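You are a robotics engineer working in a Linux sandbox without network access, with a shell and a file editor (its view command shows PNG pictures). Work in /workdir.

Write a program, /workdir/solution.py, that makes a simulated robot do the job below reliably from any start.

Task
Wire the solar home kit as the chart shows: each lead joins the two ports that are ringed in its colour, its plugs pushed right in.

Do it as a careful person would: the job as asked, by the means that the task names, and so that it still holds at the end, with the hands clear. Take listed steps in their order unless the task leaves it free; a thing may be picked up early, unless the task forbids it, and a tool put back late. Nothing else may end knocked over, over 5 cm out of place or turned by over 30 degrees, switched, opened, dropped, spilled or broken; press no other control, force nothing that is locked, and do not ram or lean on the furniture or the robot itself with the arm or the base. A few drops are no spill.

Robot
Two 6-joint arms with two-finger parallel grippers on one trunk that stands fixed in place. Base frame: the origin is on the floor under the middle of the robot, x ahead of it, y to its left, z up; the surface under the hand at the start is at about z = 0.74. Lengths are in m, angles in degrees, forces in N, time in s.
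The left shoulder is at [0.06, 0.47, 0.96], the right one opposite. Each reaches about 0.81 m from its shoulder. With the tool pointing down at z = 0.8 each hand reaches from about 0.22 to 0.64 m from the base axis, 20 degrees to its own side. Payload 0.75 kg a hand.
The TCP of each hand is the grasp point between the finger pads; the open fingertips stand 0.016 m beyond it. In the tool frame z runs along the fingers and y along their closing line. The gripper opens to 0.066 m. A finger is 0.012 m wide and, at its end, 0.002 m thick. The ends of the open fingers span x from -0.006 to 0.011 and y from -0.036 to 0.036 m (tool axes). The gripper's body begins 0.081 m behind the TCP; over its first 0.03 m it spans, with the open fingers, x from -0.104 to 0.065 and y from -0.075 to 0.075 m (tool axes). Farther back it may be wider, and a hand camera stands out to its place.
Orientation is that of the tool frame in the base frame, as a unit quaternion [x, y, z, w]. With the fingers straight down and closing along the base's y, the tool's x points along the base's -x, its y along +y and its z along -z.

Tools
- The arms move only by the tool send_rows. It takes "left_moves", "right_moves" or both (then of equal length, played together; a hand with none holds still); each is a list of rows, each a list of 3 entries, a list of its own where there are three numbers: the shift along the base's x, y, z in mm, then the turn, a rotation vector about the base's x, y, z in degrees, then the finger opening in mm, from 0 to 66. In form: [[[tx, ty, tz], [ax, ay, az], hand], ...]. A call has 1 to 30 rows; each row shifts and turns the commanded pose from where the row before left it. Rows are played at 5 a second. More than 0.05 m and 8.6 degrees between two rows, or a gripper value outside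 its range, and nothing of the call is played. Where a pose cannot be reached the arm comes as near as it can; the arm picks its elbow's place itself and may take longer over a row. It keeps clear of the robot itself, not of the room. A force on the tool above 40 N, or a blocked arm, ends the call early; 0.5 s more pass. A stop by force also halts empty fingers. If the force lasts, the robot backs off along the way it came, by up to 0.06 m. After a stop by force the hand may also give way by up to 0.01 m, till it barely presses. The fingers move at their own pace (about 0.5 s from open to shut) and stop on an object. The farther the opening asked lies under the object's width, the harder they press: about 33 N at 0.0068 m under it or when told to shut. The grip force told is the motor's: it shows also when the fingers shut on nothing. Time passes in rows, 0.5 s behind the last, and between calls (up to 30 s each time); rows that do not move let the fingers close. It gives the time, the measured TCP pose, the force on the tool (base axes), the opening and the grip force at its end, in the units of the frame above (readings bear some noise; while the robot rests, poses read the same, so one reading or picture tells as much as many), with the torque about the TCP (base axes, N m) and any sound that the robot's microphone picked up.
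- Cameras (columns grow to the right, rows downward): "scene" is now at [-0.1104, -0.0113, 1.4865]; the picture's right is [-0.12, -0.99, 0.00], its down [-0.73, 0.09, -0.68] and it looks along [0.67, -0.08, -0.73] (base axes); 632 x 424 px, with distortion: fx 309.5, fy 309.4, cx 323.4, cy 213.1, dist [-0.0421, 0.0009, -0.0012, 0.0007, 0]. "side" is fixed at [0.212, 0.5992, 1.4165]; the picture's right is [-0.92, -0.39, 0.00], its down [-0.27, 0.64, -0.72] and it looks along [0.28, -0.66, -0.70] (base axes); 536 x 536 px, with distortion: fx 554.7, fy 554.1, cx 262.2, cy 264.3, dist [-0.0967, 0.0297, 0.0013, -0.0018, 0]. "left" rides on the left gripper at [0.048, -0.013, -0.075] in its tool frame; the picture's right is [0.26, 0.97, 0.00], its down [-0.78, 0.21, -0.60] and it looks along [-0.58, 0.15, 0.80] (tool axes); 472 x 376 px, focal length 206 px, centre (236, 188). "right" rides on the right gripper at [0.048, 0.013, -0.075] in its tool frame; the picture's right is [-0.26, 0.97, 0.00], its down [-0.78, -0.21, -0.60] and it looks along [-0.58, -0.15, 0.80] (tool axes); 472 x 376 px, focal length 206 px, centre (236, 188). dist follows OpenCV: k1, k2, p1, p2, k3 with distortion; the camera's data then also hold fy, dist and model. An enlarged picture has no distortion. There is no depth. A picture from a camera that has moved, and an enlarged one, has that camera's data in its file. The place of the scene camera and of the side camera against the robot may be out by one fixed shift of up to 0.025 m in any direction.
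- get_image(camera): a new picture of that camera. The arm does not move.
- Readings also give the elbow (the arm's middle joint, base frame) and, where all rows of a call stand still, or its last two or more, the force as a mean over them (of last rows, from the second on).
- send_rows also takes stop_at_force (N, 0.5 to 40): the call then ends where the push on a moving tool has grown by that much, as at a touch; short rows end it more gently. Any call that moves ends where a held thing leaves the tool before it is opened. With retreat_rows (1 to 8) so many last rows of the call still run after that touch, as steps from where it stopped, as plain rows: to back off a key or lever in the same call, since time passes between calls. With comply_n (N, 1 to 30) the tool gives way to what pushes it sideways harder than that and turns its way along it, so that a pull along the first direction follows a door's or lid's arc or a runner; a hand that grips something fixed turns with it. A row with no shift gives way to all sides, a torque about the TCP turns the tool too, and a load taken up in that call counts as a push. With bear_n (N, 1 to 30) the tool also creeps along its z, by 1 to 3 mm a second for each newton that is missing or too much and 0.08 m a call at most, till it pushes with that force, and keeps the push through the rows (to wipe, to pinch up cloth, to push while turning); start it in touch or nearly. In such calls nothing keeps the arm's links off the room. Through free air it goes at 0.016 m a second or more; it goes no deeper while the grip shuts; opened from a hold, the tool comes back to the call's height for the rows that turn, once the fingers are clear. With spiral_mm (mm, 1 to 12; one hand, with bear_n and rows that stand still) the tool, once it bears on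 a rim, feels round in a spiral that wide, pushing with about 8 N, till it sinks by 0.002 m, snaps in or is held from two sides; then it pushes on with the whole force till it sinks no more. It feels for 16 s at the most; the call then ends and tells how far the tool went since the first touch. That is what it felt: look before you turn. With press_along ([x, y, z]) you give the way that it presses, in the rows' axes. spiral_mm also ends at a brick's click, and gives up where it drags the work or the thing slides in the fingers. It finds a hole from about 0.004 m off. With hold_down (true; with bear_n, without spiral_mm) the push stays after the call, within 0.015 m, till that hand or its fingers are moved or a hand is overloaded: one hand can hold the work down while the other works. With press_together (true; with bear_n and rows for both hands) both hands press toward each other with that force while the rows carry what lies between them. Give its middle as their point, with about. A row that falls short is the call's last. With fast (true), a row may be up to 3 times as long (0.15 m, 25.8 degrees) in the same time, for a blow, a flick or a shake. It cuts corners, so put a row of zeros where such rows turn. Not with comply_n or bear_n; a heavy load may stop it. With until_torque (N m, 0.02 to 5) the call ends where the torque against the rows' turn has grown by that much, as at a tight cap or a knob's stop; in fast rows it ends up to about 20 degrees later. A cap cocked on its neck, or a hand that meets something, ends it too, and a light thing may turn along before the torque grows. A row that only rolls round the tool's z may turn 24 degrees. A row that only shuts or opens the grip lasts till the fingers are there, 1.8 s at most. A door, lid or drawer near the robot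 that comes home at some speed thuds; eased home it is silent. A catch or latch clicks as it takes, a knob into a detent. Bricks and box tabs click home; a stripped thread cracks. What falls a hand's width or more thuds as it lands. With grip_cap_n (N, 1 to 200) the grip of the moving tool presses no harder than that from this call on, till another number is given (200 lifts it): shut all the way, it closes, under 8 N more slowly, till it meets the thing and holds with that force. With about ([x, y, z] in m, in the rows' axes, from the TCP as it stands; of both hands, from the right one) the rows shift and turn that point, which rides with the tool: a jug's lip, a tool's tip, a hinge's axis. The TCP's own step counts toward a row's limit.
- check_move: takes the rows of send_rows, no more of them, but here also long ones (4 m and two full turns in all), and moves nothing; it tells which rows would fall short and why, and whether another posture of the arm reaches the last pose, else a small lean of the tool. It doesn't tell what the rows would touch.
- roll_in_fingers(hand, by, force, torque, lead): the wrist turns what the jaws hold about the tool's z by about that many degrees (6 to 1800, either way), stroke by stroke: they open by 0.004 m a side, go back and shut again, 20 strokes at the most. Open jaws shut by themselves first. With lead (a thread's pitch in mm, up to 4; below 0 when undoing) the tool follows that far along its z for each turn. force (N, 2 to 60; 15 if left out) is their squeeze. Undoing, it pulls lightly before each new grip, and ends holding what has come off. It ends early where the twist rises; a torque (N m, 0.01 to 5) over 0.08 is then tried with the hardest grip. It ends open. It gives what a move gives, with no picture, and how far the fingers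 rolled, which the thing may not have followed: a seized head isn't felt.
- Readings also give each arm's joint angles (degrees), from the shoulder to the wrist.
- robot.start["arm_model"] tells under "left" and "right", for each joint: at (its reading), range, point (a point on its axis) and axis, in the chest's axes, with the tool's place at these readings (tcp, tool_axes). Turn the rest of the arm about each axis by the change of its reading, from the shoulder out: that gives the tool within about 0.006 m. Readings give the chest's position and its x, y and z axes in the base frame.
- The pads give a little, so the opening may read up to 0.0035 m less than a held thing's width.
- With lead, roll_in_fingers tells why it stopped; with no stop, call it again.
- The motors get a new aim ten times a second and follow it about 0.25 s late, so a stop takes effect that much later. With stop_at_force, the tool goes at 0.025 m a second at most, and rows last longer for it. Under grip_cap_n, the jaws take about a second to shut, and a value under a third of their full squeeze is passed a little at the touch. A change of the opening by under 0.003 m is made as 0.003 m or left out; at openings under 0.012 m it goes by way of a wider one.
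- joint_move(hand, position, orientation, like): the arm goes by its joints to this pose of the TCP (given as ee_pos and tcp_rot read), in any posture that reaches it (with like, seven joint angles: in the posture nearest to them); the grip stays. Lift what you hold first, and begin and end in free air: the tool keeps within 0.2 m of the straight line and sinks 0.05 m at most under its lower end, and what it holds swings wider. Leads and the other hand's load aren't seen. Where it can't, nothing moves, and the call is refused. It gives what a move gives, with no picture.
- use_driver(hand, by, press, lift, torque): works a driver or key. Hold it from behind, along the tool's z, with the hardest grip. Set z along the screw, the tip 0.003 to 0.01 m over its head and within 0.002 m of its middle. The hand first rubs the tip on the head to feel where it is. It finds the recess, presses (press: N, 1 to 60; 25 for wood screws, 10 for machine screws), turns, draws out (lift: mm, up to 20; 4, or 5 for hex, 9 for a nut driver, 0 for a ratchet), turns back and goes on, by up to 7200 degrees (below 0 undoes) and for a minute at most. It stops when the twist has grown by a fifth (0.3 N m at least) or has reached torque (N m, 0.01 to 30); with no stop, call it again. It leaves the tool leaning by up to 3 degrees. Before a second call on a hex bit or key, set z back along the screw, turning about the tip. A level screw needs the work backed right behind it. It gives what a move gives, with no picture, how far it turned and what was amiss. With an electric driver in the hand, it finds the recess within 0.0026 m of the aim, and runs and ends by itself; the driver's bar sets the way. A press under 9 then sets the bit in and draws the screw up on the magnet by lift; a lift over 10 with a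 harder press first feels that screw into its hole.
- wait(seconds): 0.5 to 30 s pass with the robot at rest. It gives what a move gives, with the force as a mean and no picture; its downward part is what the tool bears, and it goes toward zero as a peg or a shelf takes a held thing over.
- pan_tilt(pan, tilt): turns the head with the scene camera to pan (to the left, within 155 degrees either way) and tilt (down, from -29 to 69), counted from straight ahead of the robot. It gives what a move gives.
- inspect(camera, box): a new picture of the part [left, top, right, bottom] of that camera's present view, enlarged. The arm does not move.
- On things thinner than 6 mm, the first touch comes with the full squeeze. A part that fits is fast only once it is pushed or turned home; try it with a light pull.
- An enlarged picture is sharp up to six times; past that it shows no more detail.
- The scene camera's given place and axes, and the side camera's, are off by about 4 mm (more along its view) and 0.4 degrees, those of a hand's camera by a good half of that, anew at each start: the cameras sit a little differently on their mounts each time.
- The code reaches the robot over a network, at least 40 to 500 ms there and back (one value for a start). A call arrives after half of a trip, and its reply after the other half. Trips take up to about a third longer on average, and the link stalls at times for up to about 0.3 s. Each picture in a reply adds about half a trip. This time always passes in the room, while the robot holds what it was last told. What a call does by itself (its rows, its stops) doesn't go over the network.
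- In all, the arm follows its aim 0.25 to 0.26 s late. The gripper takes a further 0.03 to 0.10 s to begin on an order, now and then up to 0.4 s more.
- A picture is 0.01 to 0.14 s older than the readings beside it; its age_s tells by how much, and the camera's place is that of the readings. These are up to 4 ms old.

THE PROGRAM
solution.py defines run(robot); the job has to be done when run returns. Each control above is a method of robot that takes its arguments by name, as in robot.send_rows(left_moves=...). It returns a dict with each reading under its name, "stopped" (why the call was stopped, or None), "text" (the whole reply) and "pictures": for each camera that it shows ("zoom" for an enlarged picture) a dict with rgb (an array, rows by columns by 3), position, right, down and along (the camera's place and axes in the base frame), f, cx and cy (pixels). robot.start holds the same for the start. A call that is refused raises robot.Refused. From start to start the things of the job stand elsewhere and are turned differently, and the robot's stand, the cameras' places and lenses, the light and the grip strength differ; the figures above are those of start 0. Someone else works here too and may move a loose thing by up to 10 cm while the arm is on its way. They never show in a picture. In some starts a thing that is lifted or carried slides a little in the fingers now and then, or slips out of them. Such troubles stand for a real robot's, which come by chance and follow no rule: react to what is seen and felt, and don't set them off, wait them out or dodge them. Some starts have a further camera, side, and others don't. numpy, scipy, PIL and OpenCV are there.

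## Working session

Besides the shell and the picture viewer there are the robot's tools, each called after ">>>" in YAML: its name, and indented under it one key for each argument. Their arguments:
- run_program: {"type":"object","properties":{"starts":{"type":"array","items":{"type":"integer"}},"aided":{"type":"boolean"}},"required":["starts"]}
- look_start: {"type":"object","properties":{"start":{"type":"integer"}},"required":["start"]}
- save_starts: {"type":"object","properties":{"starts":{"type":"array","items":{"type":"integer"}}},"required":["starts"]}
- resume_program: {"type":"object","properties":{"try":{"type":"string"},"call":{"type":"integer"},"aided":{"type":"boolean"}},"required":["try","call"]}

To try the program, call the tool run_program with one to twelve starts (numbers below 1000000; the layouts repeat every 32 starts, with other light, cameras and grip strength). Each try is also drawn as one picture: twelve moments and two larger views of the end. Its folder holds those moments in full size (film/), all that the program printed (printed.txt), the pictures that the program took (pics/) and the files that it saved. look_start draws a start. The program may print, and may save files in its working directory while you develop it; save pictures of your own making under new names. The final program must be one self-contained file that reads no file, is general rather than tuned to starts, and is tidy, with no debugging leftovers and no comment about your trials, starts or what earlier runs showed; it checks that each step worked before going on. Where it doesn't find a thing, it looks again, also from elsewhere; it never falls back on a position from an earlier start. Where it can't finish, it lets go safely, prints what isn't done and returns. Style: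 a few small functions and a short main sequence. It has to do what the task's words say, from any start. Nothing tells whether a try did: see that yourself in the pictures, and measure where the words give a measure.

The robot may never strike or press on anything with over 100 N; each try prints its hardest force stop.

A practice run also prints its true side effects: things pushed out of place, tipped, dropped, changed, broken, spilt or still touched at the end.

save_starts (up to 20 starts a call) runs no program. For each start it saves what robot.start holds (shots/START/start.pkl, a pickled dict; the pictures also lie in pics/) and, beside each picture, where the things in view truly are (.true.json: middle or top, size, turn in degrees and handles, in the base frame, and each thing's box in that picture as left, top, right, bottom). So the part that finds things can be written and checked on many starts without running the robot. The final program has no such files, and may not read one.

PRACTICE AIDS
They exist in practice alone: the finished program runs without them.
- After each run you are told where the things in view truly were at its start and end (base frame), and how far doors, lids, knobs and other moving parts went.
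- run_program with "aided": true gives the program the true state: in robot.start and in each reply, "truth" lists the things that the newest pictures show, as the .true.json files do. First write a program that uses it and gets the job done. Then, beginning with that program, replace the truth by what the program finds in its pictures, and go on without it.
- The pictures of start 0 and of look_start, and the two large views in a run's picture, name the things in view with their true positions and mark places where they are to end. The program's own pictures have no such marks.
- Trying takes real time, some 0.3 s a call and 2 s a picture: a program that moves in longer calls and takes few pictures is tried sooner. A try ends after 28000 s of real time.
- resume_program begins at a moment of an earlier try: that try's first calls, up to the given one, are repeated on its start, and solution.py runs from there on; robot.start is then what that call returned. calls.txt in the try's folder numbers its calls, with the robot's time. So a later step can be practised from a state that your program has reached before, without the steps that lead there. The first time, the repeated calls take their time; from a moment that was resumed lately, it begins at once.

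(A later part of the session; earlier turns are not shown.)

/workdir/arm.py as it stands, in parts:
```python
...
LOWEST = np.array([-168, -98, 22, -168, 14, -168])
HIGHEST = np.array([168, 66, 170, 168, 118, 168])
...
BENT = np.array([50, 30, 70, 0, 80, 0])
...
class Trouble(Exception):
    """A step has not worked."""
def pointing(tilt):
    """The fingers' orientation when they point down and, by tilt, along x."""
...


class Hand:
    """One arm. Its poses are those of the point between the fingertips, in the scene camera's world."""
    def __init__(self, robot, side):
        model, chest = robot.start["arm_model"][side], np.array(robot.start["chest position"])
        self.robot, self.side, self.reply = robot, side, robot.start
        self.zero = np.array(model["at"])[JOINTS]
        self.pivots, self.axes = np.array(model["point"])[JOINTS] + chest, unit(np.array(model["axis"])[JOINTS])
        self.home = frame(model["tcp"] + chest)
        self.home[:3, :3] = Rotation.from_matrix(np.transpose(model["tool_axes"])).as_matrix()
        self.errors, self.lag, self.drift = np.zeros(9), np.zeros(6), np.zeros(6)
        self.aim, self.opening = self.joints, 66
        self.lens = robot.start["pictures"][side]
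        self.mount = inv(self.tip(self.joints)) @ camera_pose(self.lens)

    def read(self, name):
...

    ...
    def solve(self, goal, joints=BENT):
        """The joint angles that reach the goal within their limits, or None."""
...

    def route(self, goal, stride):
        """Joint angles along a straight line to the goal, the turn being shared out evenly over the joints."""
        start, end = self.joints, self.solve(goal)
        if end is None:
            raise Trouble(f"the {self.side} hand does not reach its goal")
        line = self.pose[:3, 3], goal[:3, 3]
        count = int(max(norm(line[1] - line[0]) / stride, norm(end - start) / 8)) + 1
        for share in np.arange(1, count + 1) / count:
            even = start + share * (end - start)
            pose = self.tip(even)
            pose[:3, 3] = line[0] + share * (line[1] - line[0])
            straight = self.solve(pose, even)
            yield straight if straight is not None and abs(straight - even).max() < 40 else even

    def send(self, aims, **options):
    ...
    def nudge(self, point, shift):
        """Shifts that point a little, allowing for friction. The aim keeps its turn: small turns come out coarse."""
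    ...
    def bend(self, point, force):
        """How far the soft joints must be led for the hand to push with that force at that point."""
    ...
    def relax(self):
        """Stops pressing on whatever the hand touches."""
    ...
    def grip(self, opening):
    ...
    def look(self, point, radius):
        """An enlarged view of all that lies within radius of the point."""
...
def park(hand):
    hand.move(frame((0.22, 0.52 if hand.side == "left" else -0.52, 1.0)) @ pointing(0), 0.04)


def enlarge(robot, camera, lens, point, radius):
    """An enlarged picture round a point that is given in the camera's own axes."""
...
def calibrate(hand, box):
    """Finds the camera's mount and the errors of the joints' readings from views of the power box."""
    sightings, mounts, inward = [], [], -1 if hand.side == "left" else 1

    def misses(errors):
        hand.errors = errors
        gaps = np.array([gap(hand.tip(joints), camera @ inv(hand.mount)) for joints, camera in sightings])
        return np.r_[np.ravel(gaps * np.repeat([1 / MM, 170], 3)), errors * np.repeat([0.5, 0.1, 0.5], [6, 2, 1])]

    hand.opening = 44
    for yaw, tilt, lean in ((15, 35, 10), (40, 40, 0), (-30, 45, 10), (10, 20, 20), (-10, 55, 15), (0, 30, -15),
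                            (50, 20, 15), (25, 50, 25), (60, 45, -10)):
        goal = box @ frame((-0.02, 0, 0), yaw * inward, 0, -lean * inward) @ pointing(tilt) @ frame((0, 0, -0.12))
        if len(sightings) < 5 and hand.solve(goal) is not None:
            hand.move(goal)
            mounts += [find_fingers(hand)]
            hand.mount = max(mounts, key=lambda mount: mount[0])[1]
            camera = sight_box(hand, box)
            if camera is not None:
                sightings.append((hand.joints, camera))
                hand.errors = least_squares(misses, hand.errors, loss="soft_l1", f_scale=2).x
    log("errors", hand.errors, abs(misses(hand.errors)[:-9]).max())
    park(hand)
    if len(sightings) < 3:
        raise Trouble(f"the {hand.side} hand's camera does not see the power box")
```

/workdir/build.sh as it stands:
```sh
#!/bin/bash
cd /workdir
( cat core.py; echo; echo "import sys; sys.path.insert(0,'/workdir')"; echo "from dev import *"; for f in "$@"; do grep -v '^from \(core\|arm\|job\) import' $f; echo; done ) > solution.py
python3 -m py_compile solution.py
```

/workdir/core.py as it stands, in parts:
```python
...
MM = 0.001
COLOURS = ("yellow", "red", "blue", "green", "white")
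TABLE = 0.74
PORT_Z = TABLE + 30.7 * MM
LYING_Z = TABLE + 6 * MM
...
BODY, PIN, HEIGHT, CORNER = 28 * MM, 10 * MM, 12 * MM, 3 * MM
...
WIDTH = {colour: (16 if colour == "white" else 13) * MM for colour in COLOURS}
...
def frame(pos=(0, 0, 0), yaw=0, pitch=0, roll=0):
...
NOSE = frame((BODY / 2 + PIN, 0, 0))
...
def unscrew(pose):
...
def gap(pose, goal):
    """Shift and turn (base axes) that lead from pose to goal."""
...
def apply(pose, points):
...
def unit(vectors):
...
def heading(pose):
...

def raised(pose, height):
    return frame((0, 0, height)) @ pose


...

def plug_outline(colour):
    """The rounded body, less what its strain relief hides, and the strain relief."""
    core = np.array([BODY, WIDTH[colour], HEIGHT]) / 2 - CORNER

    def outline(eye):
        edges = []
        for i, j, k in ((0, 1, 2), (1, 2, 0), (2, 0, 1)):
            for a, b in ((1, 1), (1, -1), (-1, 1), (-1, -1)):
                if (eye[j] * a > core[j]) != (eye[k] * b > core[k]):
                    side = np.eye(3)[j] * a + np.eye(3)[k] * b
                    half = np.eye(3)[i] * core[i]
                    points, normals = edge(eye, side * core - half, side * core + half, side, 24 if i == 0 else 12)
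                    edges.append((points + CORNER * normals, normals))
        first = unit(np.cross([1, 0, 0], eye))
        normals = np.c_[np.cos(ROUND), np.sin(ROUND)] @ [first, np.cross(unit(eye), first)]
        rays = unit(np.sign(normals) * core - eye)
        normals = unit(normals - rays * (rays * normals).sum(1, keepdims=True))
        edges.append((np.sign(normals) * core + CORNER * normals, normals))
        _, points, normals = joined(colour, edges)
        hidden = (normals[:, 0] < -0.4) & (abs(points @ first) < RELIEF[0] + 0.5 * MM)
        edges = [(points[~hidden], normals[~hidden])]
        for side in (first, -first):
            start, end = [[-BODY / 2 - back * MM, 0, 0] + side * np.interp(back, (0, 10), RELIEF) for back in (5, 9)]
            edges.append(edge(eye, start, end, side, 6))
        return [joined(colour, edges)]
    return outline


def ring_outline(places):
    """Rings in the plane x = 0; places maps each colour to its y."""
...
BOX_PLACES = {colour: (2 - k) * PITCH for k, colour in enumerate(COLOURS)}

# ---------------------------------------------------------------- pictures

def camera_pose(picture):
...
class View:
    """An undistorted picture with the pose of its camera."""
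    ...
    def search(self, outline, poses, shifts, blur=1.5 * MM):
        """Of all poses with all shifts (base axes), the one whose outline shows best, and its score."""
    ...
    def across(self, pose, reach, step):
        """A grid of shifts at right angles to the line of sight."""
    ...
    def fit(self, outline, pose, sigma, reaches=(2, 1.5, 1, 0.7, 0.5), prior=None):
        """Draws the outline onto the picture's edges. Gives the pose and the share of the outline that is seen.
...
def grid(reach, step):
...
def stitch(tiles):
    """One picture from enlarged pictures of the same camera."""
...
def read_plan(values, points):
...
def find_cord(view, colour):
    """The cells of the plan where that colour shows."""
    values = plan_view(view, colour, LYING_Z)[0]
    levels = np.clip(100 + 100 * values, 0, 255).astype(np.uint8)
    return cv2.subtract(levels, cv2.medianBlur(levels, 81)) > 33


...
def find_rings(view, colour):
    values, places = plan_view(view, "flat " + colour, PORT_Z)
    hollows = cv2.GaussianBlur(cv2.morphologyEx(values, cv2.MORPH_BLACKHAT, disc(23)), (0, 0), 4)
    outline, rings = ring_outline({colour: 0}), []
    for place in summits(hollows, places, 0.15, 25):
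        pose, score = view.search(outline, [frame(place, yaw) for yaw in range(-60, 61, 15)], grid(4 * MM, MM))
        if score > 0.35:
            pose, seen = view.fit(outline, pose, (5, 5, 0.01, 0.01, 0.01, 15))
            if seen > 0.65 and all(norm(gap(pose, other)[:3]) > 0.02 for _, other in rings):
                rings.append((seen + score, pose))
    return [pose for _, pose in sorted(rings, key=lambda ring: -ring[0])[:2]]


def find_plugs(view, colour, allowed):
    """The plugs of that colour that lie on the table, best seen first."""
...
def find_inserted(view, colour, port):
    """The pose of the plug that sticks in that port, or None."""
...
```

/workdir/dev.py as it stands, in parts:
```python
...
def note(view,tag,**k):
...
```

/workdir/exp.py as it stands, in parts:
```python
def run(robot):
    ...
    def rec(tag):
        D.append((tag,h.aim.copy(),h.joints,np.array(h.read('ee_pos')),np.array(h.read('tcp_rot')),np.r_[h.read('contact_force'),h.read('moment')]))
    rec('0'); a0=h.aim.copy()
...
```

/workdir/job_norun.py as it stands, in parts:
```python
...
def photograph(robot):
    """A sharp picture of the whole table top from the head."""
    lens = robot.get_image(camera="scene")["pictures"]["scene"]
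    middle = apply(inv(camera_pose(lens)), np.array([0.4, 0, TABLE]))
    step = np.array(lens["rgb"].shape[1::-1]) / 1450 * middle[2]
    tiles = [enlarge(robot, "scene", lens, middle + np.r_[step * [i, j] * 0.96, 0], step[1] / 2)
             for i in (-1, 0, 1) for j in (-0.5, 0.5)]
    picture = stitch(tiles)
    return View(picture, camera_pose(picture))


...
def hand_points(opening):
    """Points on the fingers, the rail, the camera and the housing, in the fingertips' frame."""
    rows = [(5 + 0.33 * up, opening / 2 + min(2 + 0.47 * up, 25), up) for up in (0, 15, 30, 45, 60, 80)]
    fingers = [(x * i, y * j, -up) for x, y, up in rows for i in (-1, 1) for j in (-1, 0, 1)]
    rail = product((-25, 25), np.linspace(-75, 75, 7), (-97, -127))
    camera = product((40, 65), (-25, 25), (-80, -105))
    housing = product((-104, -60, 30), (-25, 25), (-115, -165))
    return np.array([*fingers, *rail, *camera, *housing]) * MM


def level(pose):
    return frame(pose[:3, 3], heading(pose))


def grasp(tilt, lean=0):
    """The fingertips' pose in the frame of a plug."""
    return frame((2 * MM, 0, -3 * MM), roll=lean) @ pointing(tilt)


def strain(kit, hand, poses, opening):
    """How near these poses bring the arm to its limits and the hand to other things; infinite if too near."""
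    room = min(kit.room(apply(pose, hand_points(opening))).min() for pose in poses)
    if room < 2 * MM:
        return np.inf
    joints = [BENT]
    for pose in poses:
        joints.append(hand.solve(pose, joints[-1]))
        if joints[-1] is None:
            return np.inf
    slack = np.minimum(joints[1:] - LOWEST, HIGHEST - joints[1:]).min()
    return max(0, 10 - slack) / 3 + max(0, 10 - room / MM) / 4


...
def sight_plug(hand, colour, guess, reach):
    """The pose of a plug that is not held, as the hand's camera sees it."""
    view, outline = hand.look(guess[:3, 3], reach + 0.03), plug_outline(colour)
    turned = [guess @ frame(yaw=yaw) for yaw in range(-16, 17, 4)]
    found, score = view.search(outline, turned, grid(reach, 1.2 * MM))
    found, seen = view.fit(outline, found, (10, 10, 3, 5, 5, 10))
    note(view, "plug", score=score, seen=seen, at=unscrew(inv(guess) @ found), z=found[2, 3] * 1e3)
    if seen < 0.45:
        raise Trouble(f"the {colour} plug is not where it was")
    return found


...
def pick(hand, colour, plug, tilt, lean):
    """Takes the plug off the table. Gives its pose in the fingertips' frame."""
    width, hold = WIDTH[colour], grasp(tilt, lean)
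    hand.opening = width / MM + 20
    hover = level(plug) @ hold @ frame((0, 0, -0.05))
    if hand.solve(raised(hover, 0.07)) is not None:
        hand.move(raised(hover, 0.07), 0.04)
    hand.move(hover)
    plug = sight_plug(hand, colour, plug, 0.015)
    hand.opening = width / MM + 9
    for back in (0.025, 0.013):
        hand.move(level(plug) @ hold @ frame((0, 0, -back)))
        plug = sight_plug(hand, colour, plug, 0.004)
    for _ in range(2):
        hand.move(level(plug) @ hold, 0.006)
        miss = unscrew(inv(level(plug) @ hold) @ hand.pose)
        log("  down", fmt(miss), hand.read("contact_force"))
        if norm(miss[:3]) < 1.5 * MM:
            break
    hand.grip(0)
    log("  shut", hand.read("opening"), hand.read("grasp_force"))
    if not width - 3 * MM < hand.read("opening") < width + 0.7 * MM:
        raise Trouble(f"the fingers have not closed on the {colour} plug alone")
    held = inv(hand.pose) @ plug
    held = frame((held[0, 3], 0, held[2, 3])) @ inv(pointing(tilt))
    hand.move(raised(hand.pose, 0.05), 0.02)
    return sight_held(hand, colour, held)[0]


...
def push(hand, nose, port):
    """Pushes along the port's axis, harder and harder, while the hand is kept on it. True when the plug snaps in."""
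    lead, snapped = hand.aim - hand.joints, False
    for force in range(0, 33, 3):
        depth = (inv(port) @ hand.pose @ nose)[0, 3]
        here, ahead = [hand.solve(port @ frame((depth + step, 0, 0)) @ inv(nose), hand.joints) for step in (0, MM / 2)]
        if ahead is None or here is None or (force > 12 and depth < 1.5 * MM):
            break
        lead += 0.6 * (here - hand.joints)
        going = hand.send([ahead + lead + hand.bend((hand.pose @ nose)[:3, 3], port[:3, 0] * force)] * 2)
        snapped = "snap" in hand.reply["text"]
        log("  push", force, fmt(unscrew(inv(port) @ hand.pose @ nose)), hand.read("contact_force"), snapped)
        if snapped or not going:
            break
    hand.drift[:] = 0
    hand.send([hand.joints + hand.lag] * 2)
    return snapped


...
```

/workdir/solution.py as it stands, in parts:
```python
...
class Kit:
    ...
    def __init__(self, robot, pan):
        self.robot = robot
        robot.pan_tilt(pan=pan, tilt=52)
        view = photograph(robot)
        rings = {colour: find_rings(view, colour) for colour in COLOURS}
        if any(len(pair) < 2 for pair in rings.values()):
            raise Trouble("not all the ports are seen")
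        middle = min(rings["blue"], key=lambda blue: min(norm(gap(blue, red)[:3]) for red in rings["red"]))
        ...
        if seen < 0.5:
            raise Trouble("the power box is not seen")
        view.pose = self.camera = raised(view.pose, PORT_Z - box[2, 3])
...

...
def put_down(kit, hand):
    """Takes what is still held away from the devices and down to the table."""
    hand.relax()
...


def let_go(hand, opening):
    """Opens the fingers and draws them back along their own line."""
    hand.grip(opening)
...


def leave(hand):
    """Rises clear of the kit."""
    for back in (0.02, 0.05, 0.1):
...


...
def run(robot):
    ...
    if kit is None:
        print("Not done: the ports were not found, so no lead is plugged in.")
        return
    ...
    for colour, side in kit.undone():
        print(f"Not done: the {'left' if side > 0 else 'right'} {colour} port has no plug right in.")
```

View /workdir/v/a.png

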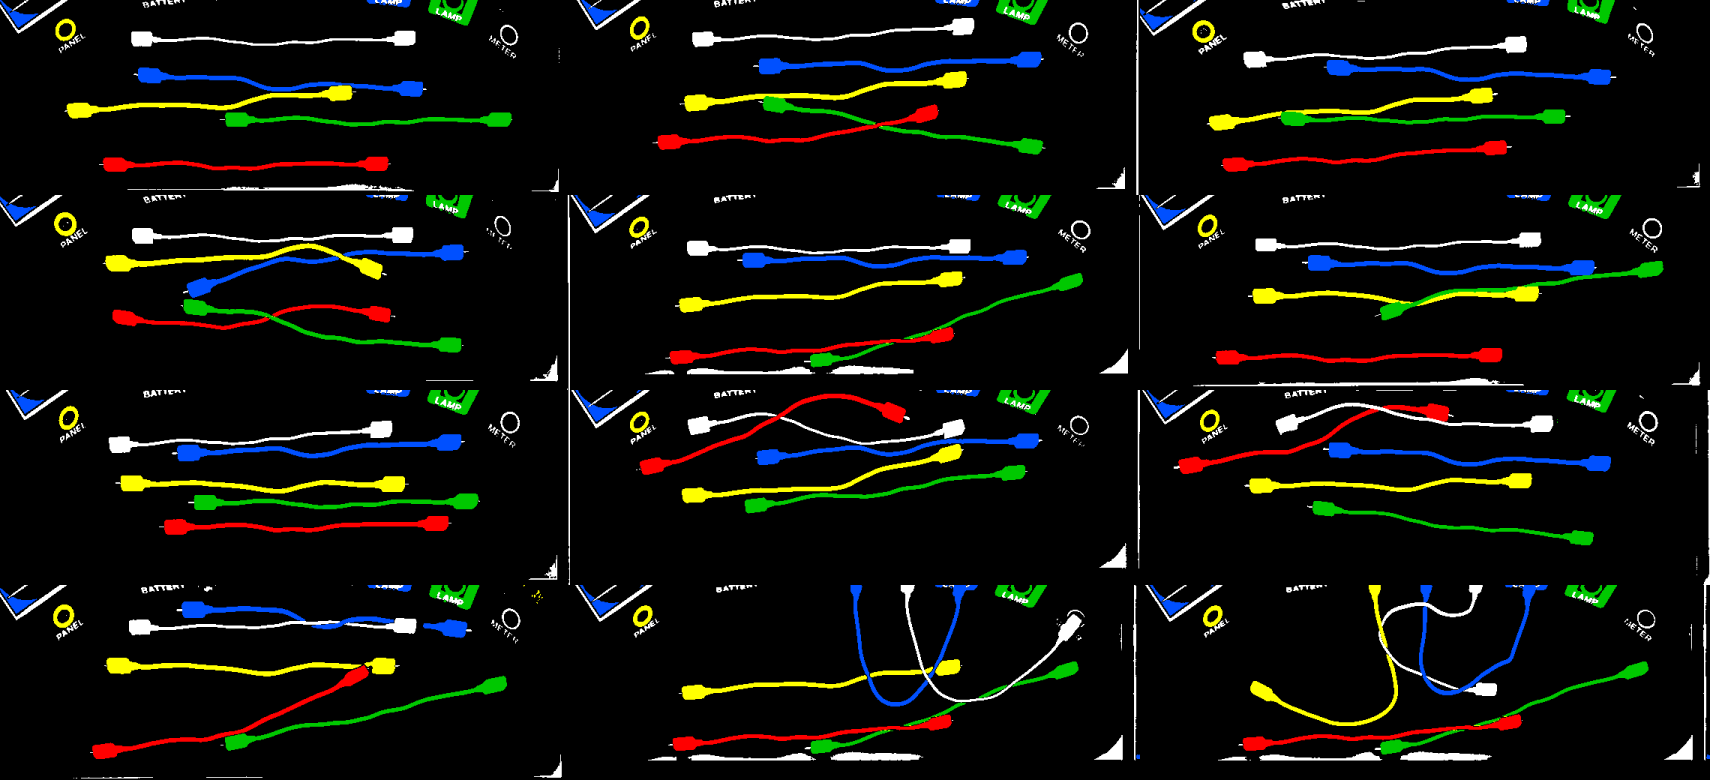

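```bash
cd /workdir && python3 - <<'E'
c=open('core.py').read()
c=c.replace('cv2.medianBlur(levels, 81)','cv2.medianBlur(levels, 51)')
c=c.replace('''def plug_outline(colour):
    """The rounded body, less what its strain relief hides, and the strain relief."""
    core = np.array([BODY, WIDTH[colour], HEIGHT]) / 2 - CORNER
''','''def plug_outline(colour, on_side=False):
    """The rounded body, less what its strain relief hides, and the strain relief."""
    core = np.array([BODY, HEIGHT, WIDTH[colour]] if on_side else [BODY, WIDTH[colour], HEIGHT]) / 2 - CORNER
''')
c=c.replace('''def raised(pose''','''def level(pose):
    return frame(pose[:3, 3], heading(pose))


def distance(pose, other):
    return norm(pose[:3, 3] - other[:3, 3])


def raised(pose''')
c=c.replace('norm(gap(pose, other)[:3])','distance(pose, other)')
open('core.py','w').write(c)
a=open('arm.py').read()
a=a.replace('''        self.robot, self.side, self.reply = robot, side, robot.start
''','''        self.robot, self.side, self.reply = robot, side, robot.start
        self.outward = 1 if side == "left" else -1
''')
a=a.replace('0.52 if hand.side == "left" else -0.52','0.52 * hand.outward')
a=a.replace('''sightings, mounts, inward = [], [], -1 if hand.side == "left" else 1''','''sightings, mounts = [], []''')
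a=a.replace('''yaw * inward, 0, -lean * inward)''','''-yaw * hand.outward, 0, lean * hand.outward)''')
a=a.replace('''    def route(self, goal, stride):''','''    def reaches(self, goal):
        return self.solve(goal) is not None

    def route(self, goal, stride):''').replace('hand.solve(goal) is not None:\n            hand.move(goal)','hand.reaches(goal):\n            hand.move(goal)')
open('arm.py','w').write(a)
E
cat > job.py <<'E'
from core import *
from arm import *


# ---------------------------------------------------------------- the scene

# Blocks behind each device's port, in mm: front, back, half width, height.
BLOCKS = {"box": [(0, 60, 89, 61), (95, 300, 900, 400)],
          "yellow": [(0, 65, 54, 66), (25, 65, 54, 90)],
          "red": [(0, 50, 47, 64)],
          "blue": [(0, 50, 27, 58), (6, 42, 17, 97)],
          "green": [(0, 50, 27, 58), (6, 42, 17, 97)],
          "white": [(0, 50, 29, 58)]}
PLUG_BLOCKS = [(-28, 0, 7, 37), (-55, -28, 2, 33)]
DECK_X, DECK_Z = 0.16, 0.9
ELBOW_ROOM = np.array(list(product(range(-24, 17), range(-14, 15), [0]))) * MM


def photograph(robot):
    """A sharp picture of the whole table top from the head."""
    lens = robot.get_image(camera="scene")["pictures"]["scene"]
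    middle = apply(inv(camera_pose(lens)), np.array([0.4, 0, TABLE]))
    step = np.array(lens["rgb"].shape[1::-1]) / 1450 * middle[2]
    tiles = [enlarge(robot, "scene", lens, middle + np.r_[step * [i, j] * 0.96, 0], step[1] / 2)
             for i in (-1, 0, 1) for j in (-0.5, 0.5)]
    picture = stitch(tiles)
    return View(picture, camera_pose(picture))


class Kit:
    """The kit as the head camera sees it. A port goes by (colour, 1 for left or -1 for right); its x points inward."""

    def __init__(self, robot, pan):
        self.robot = robot
        robot.pan_tilt(pan=pan, tilt=52)
        view = photograph(robot)
        rings = {colour: find_rings(view, colour) for colour in COLOURS}
        if any(len(pair) < 2 for pair in rings.values()):
            raise Trouble("not all the ports are seen")
        middle = min(rings["blue"], key=lambda blue: min(distance(blue, red) for red in rings["red"]))
        box, seen = view.fit(ring_outline(BOX_PLACES), middle, (30, 30, 30, 0.4, 0.4, 10), (3, 3, 2, 1.5, 1, 0.7, 0.5))
        if seen < 0.5:
            raise Trouble("the power box is not seen")
        view.pose = self.camera = raised(view.pose, PORT_Z - box[2, 3])
        self.box = frame(np.r_[box[:2, 3], PORT_Z], heading(box))
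        self.ports, self.devices = {}, {"box": self.box}
        for colour in COLOURS:
            inner = self.box @ frame((0, BOX_PLACES[colour], 0))
            outer = self.devices[colour] = max(find_rings(view, colour), key=lambda ring: distance(ring, inner))
            self.ports[colour, 1], self.ports[colour, -1] = sorted((inner, outer), key=lambda port: -port[1, 3])
        self.inserted, self.seated, self.loose, self.cords, self.others = {}, set(), {}, {}, {}
        log("box", self.box[:3, 3] * 1e3)

    def survey(self):
        """Looks which ports have their plugs right in, and how the other plugs and the cords lie."""
        view = photograph(self.robot)
        view.pose = self.camera
        found = {key: find_inserted(view, key[0], port) for key, port in self.ports.items()}
        self.inserted = {key: plug for key, plug in found.items() if plug is not None}
        self.seated = {key for key, plug in self.inserted.items() if distance(plug, self.ports[key]) < BODY / 2 + 2 * MM}
        self.cords = {colour: find_cord(view, colour) for colour in COLOURS}
        self.others = {colour: sum(self.cords.values()) > self.cords[colour] for colour in COLOURS}
        self.loose = {colour: [] for colour in COLOURS}
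        log("in", *["%s%d:%.1f" % (k[0][0], k[1], (inv(self.ports[k]) @ p)[0, 3] * 1e3 + 14) for k, p in self.inserted.items()])
        self.spot_plugs(view)
        note(view, "scene")

    def spot_plugs(self, view):
        for colour, plugs in self.loose.items():
            known = [plug for key, plug in self.inserted.items() if key[0] == colour]
            for plug in find_plugs(view, colour, self.in_front) if len(known + plugs) < 2 else ():
                rays = [unit(other[:3, 3] - view.pose[:3, 3]) for other in known + plugs]
                if len(rays) < 2 and all(norm(np.cross(plug[:3, 3] - view.pose[:3, 3], ray)) > 0.015 for ray in rays):
                    plugs.append(plug)
        log("loose", *["%s:%d,%d,%d,c%.1f" % (c[0], p[0, 3] * 1e3, p[1, 3] * 1e3, heading(p), self.clutter(c, p)) for c, l in self.loose.items() for p in l])

    def in_front(self, points):
        return np.all([apply(inv(device), points)[..., 0] < 0 for device in self.devices.values()], 0)

    def room(self, points):
        """How far each point is from the devices, the seated plugs, the chart and the robot's deck."""
        distances = [norm(np.maximum(points[..., ::2] - [DECK_X, DECK_Z], 0), axis=-1)]
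        things = [(self.devices[name], blocks) for name, blocks in BLOCKS.items()]
        for pose, blocks in things + [(self.ports[key], PLUG_BLOCKS) for key in self.seated]:
            x, y, _ = np.moveaxis(apply(inv(pose), points), -1, 0)
            for front, back, half, height in np.multiply(blocks, MM):
                beyond = np.array([np.maximum(front - x, x - back), abs(y) - half, points[..., 2] - TABLE - height])
                distances.append(norm(np.maximum(beyond, 0), axis=0) + np.minimum(beyond.max(0), 0))
        return np.min(distances, 0)

    def clutter(self, colour, plug):
        """How much other leads are in the way at that plug; a cord across it counts about 4."""
        return 40 * read_plan(self.others[colour], apply(plug, ELBOW_ROOM)).mean()

    def on_top(self, colour):
        """Whether the lead shows unbroken from one loose plug to the other."""
        pieces = cv2.connectedComponents(self.cords[colour].astype(np.uint8), connectivity=4)[1]
        ends = [set(read_plan(pieces, apply(plug, grid(3 * MM, MM) + [8 * MM, 0, 0]))) for plug in self.loose[colour]]
        return len(ends) == 2 and bool(ends[0] & ends[1] - {0})

    def anchors(self, colour):
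        return [port for key, port in self.ports.items() if key[0] == colour and key in self.inserted]

    def undone(self):
        return sorted(set(self.ports) - self.seated)


def look_about(kit, hands):
    """Looks with the hands' cameras for the plugs that the head camera has missed."""
    for hand in hands:
        for y in (0.3, 0.08):
            spot = np.array([kit.box[0, 3] - 0.13, y * hand.outward, TABLE])
            hand.move(frame(spot + [-0.12, 0, 0.18]) @ pointing(0), 0.04)
            kit.spot_plugs(hand.look(spot, 0.14))
        park(hand)


# ---------------------------------------------------------------- planning

# A job takes a plug to a port, or else to a spot on the table. The fingers are tilted along the plug and lean across it.
Job = namedtuple("Job", "cost colour plug hand tilt lean port port_lean", defaults=(None, 0))
LAYING = [frame((-0.29, 0, 0.39), pitch=-40), frame((-0.13, 0, 0.29), pitch=-30), frame((-0.03, 0, 0.14), pitch=-10)]


def hand_points(opening):
    """Points on the fingers, the rail, the camera and the housing, in the fingertips' frame."""
    rows = [(5 + 0.33 * up, opening / 2 + min(2 + 0.47 * up, 25), up) for up in (0, 10, 20, 30, 45, 60, 80)]
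    fingers = [(x * i, y * j, -up) for x, y, up in rows for i in (-1, 1) for j in (-1, 0, 1)]
    rail = product((-25, 25), np.linspace(-75, 75, 7), (-97, -127))
    camera = product((40, 65), (-25, 25), (-80, -105))
    housing = product((-104, -60, 30), (-25, 25), (-115, -165))
    return np.array([*fingers, *rail, *camera, *housing]) * MM


def grasp(tilt, lean=0):
    """The fingertips' pose in the frame of a plug."""
    return frame((2 * MM, 0, -3 * MM), roll=lean) @ pointing(tilt)


def ajar(colour):
    """The opening that leaves a little room on either side of a plug, in mm."""
    return WIDTH[colour] / MM + 9


def strain(kit, hand, colour, poses):
    """How near these poses bring the arm to its limits and the hand to other things; infinite if too near."""
    room = kit.room(np.array([apply(pose, hand_points(ajar(colour))) for pose in poses])).min()
    if room < 2 * MM:
        return np.inf
    joints = [BENT]
    for pose in poses:
        joints.append(hand.solve(pose, joints[-1]))
        if joints[-1] is None:
            return np.inf
    slack = np.minimum(joints[1:] - LOWEST, HIGHEST - joints[1:]).min()
    return max(0, 10 - slack) / 3 + max(0, 10 - room / MM) / 4


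def best_lean(most, cost):
    best = (np.inf, 0)
    for lean in sorted(range(-most, most + 1, 8), key=abs):
        if abs(lean) / 8 < best[0]:
            best = min(best, (abs(lean) / 8 + cost(lean), lean))
    return best


def ways_to_take(kit, hands, colour, plug, failures):
    def at_plug(lean):
        hold = level(plug) @ grasp(tilt, lean)
        return strain(kit, hand, colour, [hold, hold @ frame((0, 0, -0.05)), raised(hold, 0.05)])

    for hand, tilt in product(hands, (20, 30, 40, 10)):
        cost, lean = best_lean(24, at_plug)
        cost += abs(tilt - 24) / 10 + kit.clutter(colour, plug)
        cost += sum(2 + 2 * (job.tilt == tilt) for job in failures if distance(job.plug, plug) < 0.015)
        if cost < np.inf:
            yield Job(cost, colour, plug, hand, tilt, lean)


def to_port(kit, job, key):
    """The job, ending at that port. Pushing a loose lead backward counts against it."""
    def at_port(lean):
        hold = port @ frame((-BODY / 2, 0, 0), roll=lean) @ grasp(job.tilt)
        poses = [hold, hold @ frame((0, 0, -0.04)), frame(port[:3, :3] @ [-0.05, 0, 0.03]) @ hold]
        return strain(kit, job.hand, job.colour, poses)

    port = kit.ports[key]
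    cost, lean = best_lean(0 if job.colour == "white" else 24, at_port)
    backward = 0 if kit.anchors(job.colour) else max(0, -(inv(job.plug) @ port)[0, 3])
    return job._replace(cost=job.cost + cost + 12 * backward, port=port, port_lean=lean)


def jobs_for(kit, hands, colour, failures):
    """All ways to get on with that lead. One that lies under another is only ever laid down afresh."""
    open_ports = [key for key in kit.undone() if key[0] == colour]
    for key in set(open_ports) & set(kit.inserted):
        for job in ways_to_take(kit, hands, colour, kit.inserted[key], failures):
            yield to_port(kit, job, key)
    free = kit.anchors(colour) or kit.on_top(colour)
    for plug in kit.loose[colour]:
        for job in ways_to_take(kit, hands, colour, plug, failures):
            yield job._replace(cost=job.cost + 7)
            for key in set(open_ports) - set(kit.inserted) if free else ():
                if all((other[1, 3] - plug[1, 3]) * key[1] <= 0 for other in kit.loose[colour]):
                    yield to_port(kit, job, key)


def choose(kit, hands, history, failures):
    """The next job: a lead that is begun comes first, then the one that lies nearest to the devices."""
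    def rank(colour):
        begun = kit.anchors(colour) or (history and history[-1].colour == colour)
        depth = 0 if begun else np.mean([kit.box[0, 3] - plug[0, 3] for plug in kit.loose[colour]] or 1)
        return depth + 0.1 * (sum(job.colour == colour for job in history) // 6)

    for colour in sorted(COLOURS, key=rank):
        job = min(jobs_for(kit, hands, colour, failures), key=lambda job: job.cost, default=None)
        if job and job.cost < 25 and sum(done.colour == colour for done in history) < 12:
            return job
    return None


def clear_spot(kit, job):
    """Where to lay the plug down: between the arms, clear of other leads, its cord stretched out behind it."""
    def on_table(depth, y):
        return apply(kit.box, np.array([-depth, y, LYING_Z - PORT_Z]))

    feet = [apply(port, np.array([-0.05, 0, 0])) for port in kit.anchors(job.colour)]
    shortest, longest, way = (0.14, 0.24, []) if feet else (0.31, 0.335, LAYING)
    feet = feet or [on_table(depth, y * job.hand.outward) for depth in (0.14, 0.17, 0.2, 0.22) for y in (0.25, 0.28, 0.31)]
    spots = []
    for depth, y, foot in product(np.arange(0.1, 0.225, 0.005), np.arange(-0.2, 0.21, 0.01), feet):
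        place = on_table(depth, y)
        if shortest < norm(place - foot) < longest and distance(frame(place), job.plug) > 0.05:
            yaw = np.degrees(np.arctan2(*(place - foot)[1::-1]))
            landing = np.mean([kit.clutter(job.colour, frame(foot + [x, 0, 0], yaw)) for x in (-0.015, 0.015)])
            cost = kit.clutter(job.colour, frame(place, yaw)) + landing * bool(way) / 2 + 10 * abs(place[1])
            spots.append((cost, frame(place, yaw)))
    for _, spot in sorted(spots, key=lambda spot: spot[0])[:300]:
        poses = [spot @ step @ grasp(job.tilt) for step in way + [frame((0, 0, 0.05)), frame()]]
        if strain(kit, job.hand, job.colour, poses) < 2:
            log("  spot", spot[:2, 3] * 1e3, round(heading(spot)), _)
            return spot
    raise Trouble(f"there is no place to lay the {job.colour} lead down")


# ---------------------------------------------------------------- handling

class Load:
    """A plug in the fingers."""

    def __init__(self, hand, colour, held):
        self.hand, self.colour, self.held = hand, colour, held
        self.on_side = hand.read("opening") < WIDTH[colour] - 1.65 * MM

    @property
    def pose(self):
        return self.hand.pose @ self.held

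    def reaches(self, goal):
        return self.hand.reaches(goal @ inv(self.held))

    def move(self, goal, stride):
        self.hand.move(goal @ inv(self.held), stride)

    def sight(self):
        """Looks how the plug sits in the fingers. Gives the view."""
        guess, outline = self.pose, plug_outline(self.colour, self.on_side)
        view = self.hand.look(apply(guess, np.array([0.012, 0, 0])), 0.036)
        pitched = [guess @ frame(pitch=pitch) for pitch in range(-18, 19, 3)]
        found, score = view.search(outline, pitched, grid(7 * MM, 0.7 * MM)[:, [0, 2, 1]] @ guess[:3, :3].T, 0.7 * MM)
        found, seen = view.fit(outline, found, (3, 0.5, 1.5, 0.5, 5, 1), (1.5, 1, 0.7, 0.5, 0.5), guess)
        note(view, "held", score=score, seen=seen, at=unscrew(inv(guess) @ found))
        if seen < 0.4:
            raise Trouble(f"the {self.colour} plug is not seen in the fingers")
        self.held = inv(self.hand.pose) @ found
        return view


def sight_plug(hand, colour, guess, reach):
    """The pose of a plug that is not held, as the hand's camera sees it."""
    view = hand.look(guess[:3, 3], reach + 0.03)
    turned = [guess @ frame(yaw=yaw) for yaw in range(-16, 17, 4)]
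    found, score = view.search(plug_outline(colour), turned, grid(reach, 1.2 * MM))
    found, seen = max((view.fit(plug_outline(colour, on_side), found, (10, 10, 5, 10, 10, 10))
                       for on_side in (True, False)), key=lambda fit: fit[1])
    note(view, "plug", score=score, seen=seen, at=unscrew(inv(guess) @ found), z=found[2, 3] * 1e3)
    if seen < 0.45:
        raise Trouble(f"the {colour} plug is not where it was")
    return found


def sight_port(view, colour, guess, reach):
    outline = ring_outline({colour: 0})
    found, score = view.search(outline, [guess], view.across(guess, reach, 0.7 * MM), MM)
    found, seen = view.fit(outline, found, (3, 3, 3, 0.01, 0.2, 0.2), (1.5, 1, 0.7, 0.5), guess)
    note(view, "port", score=score, seen=seen, at=unscrew(inv(guess) @ found))
    return found if seen > 0.2 else guess


def close_in(job):
    """Brings the open fingers over the plug by sight. Gives the plug's pose."""
    hand, plug, hold = job.hand, job.plug, grasp(job.tilt, job.lean)
    hand.opening = ajar(job.colour) + 11
    hover = level(plug) @ hold @ frame((0, 0, -0.05))
    for height in (0.07, 0.035):
        if hand.reaches(raised(hover, height)):
            hand.move(raised(hover, height), 0.04)
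            break
    for back, reach in ((0.05, 0.015), (0.027, 0.004), (0.015, 0.004)):
        hand.move(level(plug) @ hold @ frame((0, 0, -back)))
        plug = sight_plug(hand, job.colour, plug, reach)
        hand.opening = ajar(job.colour)
    return plug


def pick(job):
    """Takes the plug and lifts it. If a cord comes between the fingers too, they grip again higher up."""
    hand, plug = job.hand, close_in(job)
    for rise in (0, 2.5, 4.5):
        hold = raised(level(plug) @ grasp(job.tilt, job.lean), rise * MM)
        hand.move(hold, 0.006)
        log("  down", fmt(unscrew(inv(hold) @ hand.pose)), hand.read("contact_force"))
        if distance(hand.pose, hold) > 1.5 * MM:
            hand.nudge(hand.pose[:3, 3], gap(hand.pose, hold)[:3])
            log("  down", fmt(unscrew(inv(hold) @ hand.pose)), hand.read("contact_force"))
        hand.grip(0)
        log("  shut", hand.read("opening"), hand.read("grasp_force"))
        if hand.read("opening") < WIDTH[job.colour] - 0.3 * MM:
            break
        hand.grip(ajar(job.colour))
    if not HEIGHT - 2 * MM < hand.read("opening") < WIDTH[job.colour] - 0.3 * MM:
        hand.grip(ajar(job.colour))
        raise Trouble(f"the fingers have not closed on the {job.colour} plug alone")
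    x, _, z = (inv(hand.pose) @ plug)[:3, 3]
    load = Load(hand, job.colour, frame((x, 0, z)) @ inv(pointing(job.tilt)))
    if plug[2, 3] > PORT_Z - 5 * MM:
        load.move(load.pose @ frame((-0.015, 0, 0)), 0.005)
    load.move(raised(load.pose, 0.05), 0.02)
    load.sight()
    return load


def hoist(load, spot):
    """Lifts the whole lead out from under the others, plug nose up, and lays it out on top toward the spot."""
    for pitch in (-30, -15, 0):
        lifted = raised(load.pose, 0.12) @ frame(pitch=pitch)
        if load.reaches(lifted):
            load.move(lifted, 0.02)
            break
    for step in LAYING:
        load.move(spot @ step, 0.02)


def lay_down(load, spot):
    load.move(raised(spot, 0.05), 0.02)
    load.move(raised(spot, 3 * MM), 0.012)


def line_up(load, port, lean, gaps):
    """Brings the pin in front of the hole by sight. Gives the port's pose."""
    for away in gaps:
        goal, nose = port @ frame((-away * MM, 0, 0), roll=lean), load.pose @ NOSE
        if away > 12 or norm(gap(nose, goal)[3:]) > np.radians(3):
            load.move(goal @ inv(NOSE), 0.01)
        else:
            load.hand.nudge(nose[:3, 3], gap(nose, goal)[:3])
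        port = sight_port(load.sight(), load.colour, port, 0.006 if away > 10 else 0.002)
        miss = unscrew(inv(port @ frame(roll=lean)) @ load.pose @ NOSE)
        log("  gap", away, fmt(miss))
        if away < 3 and norm(miss[1:3]) < 0.8 * MM and norm(miss[3:]) < np.radians(3):
            break
    return port


def push(load, port):
    """Pushes along the port's axis, harder and harder, while the hand is kept on it. True when the plug snaps in."""
    hand, nose = load.hand, load.held @ NOSE
    pin = (hand.pose @ nose)[:3, 3]
    hand.nudge(pin, apply(port, np.array([2.5 * MM, 0, 0])) - pin)
    log("  push", 0, fmt(unscrew(inv(port) @ hand.pose @ nose)), hand.read("contact_force"), False)
    lead, snapped = hand.aim - hand.joints, False
    for force in range(3, 33, 3):
        depth = (inv(port) @ hand.pose @ nose)[0, 3]
        here, ahead = [hand.solve(port @ frame((depth + step, 0, 0)) @ inv(nose), hand.joints) for step in (0, MM / 2)]
        if ahead is None or here is None or (force > 12 and depth < 1.5 * MM) or depth > PIN + 4 * MM:
            break
        lead += 0.6 * (here - hand.joints)
        going = hand.send([ahead + lead + hand.bend((hand.pose @ nose)[:3, 3], port[:3, 0] * force)] * 2)
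        snapped = "snap" in hand.reply["text"]
        log("  push", force, fmt(unscrew(inv(port) @ hand.pose @ nose)), hand.read("contact_force"), snapped)
        if snapped or not going:
            break
    hand.relax()
    return snapped or "snap" in hand.reply["text"]


def plug_in(load, port, lean):
    load.move(port @ frame((-0.064, 0, 0.03), roll=lean), 0.02)
    load.sight()
    for first in ((24, 14), (13,), (13,)):
        port = line_up(load, port, lean, first + (8, 4.5, 2.5, 2, 2, 2))
        if push(load, port @ frame(roll=lean)):
            return
    raise Trouble(f"the {load.colour} plug does not go in")


def carry(kit, job):
    spot = clear_spot(kit, job) if job.port is None else None
    load = pick(job)
    if spot is None:
        plug_in(load, job.port, job.port_lean)
    else:
        if not kit.anchors(job.colour):
            hoist(load, spot)
        lay_down(load, spot)


def put_down(kit, hand):
    """Takes what is still held away from the devices and down to the table."""
    hand.relax()
    if hand.opening == 0 and hand.read("opening") > 8 * MM and hand.pose[2, 3] > TABLE + 0.015:
        pose, nearest = hand.pose, min(kit.ports.values(), key=lambda port: distance(port, hand.pose))
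        if distance(nearest, pose) < 0.07:
            pose = frame(-0.05 * nearest[:3, 0]) @ pose
            hand.move(pose, 0.005)
        hand.move(raised(pose, TABLE + 8 * MM - pose[2, 3]), 0.01)


def let_go(hand, opening):
    """Opens the fingers and draws them back along their own line."""
    if hand.pose[2, 3] < TABLE + 0.12:
        hand.grip(opening)
        for _ in range(2):
            hand.move(hand.pose @ frame((0, 0, -0.02)), 0.01)


def leave(hand):
    """Rises clear of the kit."""
    for back in (0.02, 0.05, 0.1):
        clear = frame((-back, 0, TABLE + 0.14 - hand.pose[2, 3])) @ hand.pose
        if hand.pose[2, 3] < TABLE + 0.12 and hand.reaches(clear):
            hand.move(clear)


def attempt(robot, step, *arguments):
    """Gives what the step gives, or True, and None if it meets with trouble."""
    try:
        return step(*arguments) or True
    except (Trouble, robot.Refused) as trouble:
        log("TROUBLE", step.__name__, trouble)
        print(trouble)
        return None


def perform(kit, job):
    """Does one job and clears the hand away. True if it has worked."""
    log("JOB", job.colour, job.hand.side, job.tilt, job.lean, "spot" if job.port is None else "port %d %d" % ((inv(kit.box) @ job.port)[1, 3] * 1e3, job.port_lean), "c%.1f" % job.cost)
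    done = attempt(kit.robot, carry, kit, job)
    if not done:
        attempt(kit.robot, put_down, kit, job.hand)
    attempt(kit.robot, let_go, job.hand, ajar(job.colour))
    attempt(kit.robot, leave, job.hand)
    attempt(kit.robot, park, job.hand)
    return done


def wire(kit, hands):
    history, failures = [], []
    while True:
        kit.survey()
        job = choose(kit, hands, history, failures)
        if kit.undone() and not job:
            attempt(kit.robot, look_about, kit, hands)
            job = choose(kit, hands, history, failures)
        if not job or len(failures) > 5:
            return
        history.append(job)
        if not perform(kit, job):
            failures.append(job)


def run(robot):
    hands = [Hand(robot, side) for side in ("left", "right")]
    for hand in hands:
        attempt(robot, park, hand)
    kit = next(filter(None, (attempt(robot, Kit, robot, pan) for pan in (0, 12, -12, 0))), None)
    if kit is None:
        print("Not done: the ports were not found, so no lead is plugged in.")
        return
    wire(kit, [hand for hand in hands if any(attempt(robot, calibrate, hand, kit.box) for _ in range(2))])
    for colour, side in kit.undone():
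        print(f"Not done: the {'left' if side > 0 else 'right'} {colour} port has no plug right in.")
E
cat > t17.py <<'E'
# offline planning check on mosaics
import pickle,types,time,sys,builtins
import job,arm
from job import *
job.log=arm.log=print; job.note=lambda *a,**k:None
np.set_printoptions(precision=0,suppress=True)
M=pickle.load(open('mosaics.pkl','rb'))
for s in map(int,sys.argv[1:]):
    job.photograph=lambda r:View(M[s]['pic'],camera_pose(M[s]['pic']))
    robot=types.SimpleNamespace(start=pickle.load(open(f'shots/{s}/start.pkl','rb')),pan_tilt=lambda **k:0)
    hands=[Hand(robot,x) for x in('left','right')]; kit=Kit(robot,0); t=time.time(); kit.survey(); print('survey %.1f'%(time.time()-t))
    for c in COLOURS:
        t=time.time(); J=list(jobs_for(kit,hands,c,[])); out=[]
        for kind in (0,1):
            j=min([j for j in J if (j.port is None)==kind],key=lambda j:j.cost,default=None)
            if j: out.append('%s %s y%d tilt%d lean%d/%d c%.1f'%('spot' if kind else 'port',j.hand.side,j.plug[1,3]*1e3,j.tilt,j.lean,j.port_lean,j.cost))
        t1=time.time()
        job.log=lambda *a:out.append(' '.join(str(np.round(x,1)) if not isinstance(x,str) else x for x in a))
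        try: clear_spot(kit,j)
        except Trouble as e: out.append(str(e))
        job.log=print
        print(s,c,*out,'| %.1f %.1f'%(t1-t,time.time()-t1))
E
./build.sh arm.py job.py && python3 t17.py 3 14 13 2>&1 | cut -c1-200
```

```text
box [548. -83. 771.]
in
loose y:412,124,94,c0.1 y:442,-215,-85,c0.0 r:360,160,93,c0.0 r:397,-178,-74,c0.0 b:469,-313,-88,c0.0 b:460,27,91,c0.1 g:354,-315,-97,c0.0 g:410,21,80,c6.2 w:512,-225,-87,c0.0 w:494,115,93,c0.0
survey 3.7
3 yellow port left y124 tilt20 lean0/0 c1.1 spot right y-215 tilt20 lean0/0 c7.4   spot [384.  -2.] 94 0.0 | 1.0 0.3
3 red port left y160 tilt30 lean0/0 c2.4 spot right y-178 tilt20 lean0/0 c7.4   spot [354.  -2.] 99 0.0 | 1.0 0.5
3 blue port right y-313 tilt20 lean8/0 c3.2 spot right y-313 tilt20 lean8/0 c8.4   spot [384.  -2.] 94 0.0 | 0.7 0.3
3 green spot right y-315 tilt20 lean0/0 c7.4   spot [384.  -2.] 94 0.0 | 0.7 0.4
3 white port right y-225 tilt30 lean16/0 c3.2 spot right y-225 tilt30 lean16/0 c9.6   spot [384.  -2.] 94 0.0 | 0.5 0.3
box [444. -83. 771.]
in
loose y:332,-209,-84,c0.1 y:299,130,95,c0.1 r:230,143,93,c0.1 r:258,-197,-79,c4.7 b:357,48,90,c0.1 b:361,-293,-89,c0.0 g:328,-365,-72,c0.0 g:226,-39,95,c5.4 w:374,-220,-89,c4.1 w:372,121,90,c0.0
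survey 3.3
14 yellow port left y130 tilt20 lean0/0 c1.5 spot right y-209 tilt20 lean0/0 c7.5   spot [329.  -3.] 81 0.0 | 0.7 0.3
14 red port left y143 tilt20 lean8/0 c3.2 spot left y143 tilt20 lean8/0 c8.5   spot [334. -63.] -69 0.6 | 0.4 0.3
14 blue port right y-293 tilt30 lean0/0 c2.3 spot right y48 tilt20 lean0/0 c7.5   spot [289.  -3.] 87 0.0 | 0.5 0.3
14 green spot right y-365 tilt20 lean0/0 c7.4   spot [334.  -3.] 85 0.0 | 0.5 0.3
14 white port right y-220 tilt30 lean0/0 c5.9 spot left y121 tilt20 lean0/0 c7.4   spot [334. -63.] -69 0.6 | 0.5 0.3
box [543. 122. 771.]
in
loose y:450,340,90,c0.0 y:443,6,-112,c1.0 r:379,332,81,c0.0 r:384,-5,-99,c0.1 b:418,234,109,c0.7 b:465,-100,-87,c0.1 g:392,238,82,c0.5 g:343,-97,-91,c0.1 w:487,-34,-90,c0.0 w:486,307,90,c0.0
survey 3.9
13 yellow port left y340 tilt20 lean0/0 c1.1 spot left y340 tilt20 lean0/0 c7.4   spot [323.  40.] -98 0.4 | 0.6 0.3
13 red spot left y332 tilt20 lean0/0 c7.4   spot [323.  40.] -98 0.4 | 0.6 0.3
13 blue spot left y234 tilt20 lean0/0 c8.1   spot [323.  40.] -98 0.4 | 0.5 0.3
13 green port right y-97 tilt20 lean0/0 c1.3 spot right y-97 tilt20 lean0/0 c7.5 there is no place to lay the green lead down | 0.9 4.5
13 white port left y307 tilt30 lean0/0 c4.7 spot left y307 tilt30 lean0/0 c8.1   spot [323.  40.] -98 0.4 | 0.6 0.3
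```

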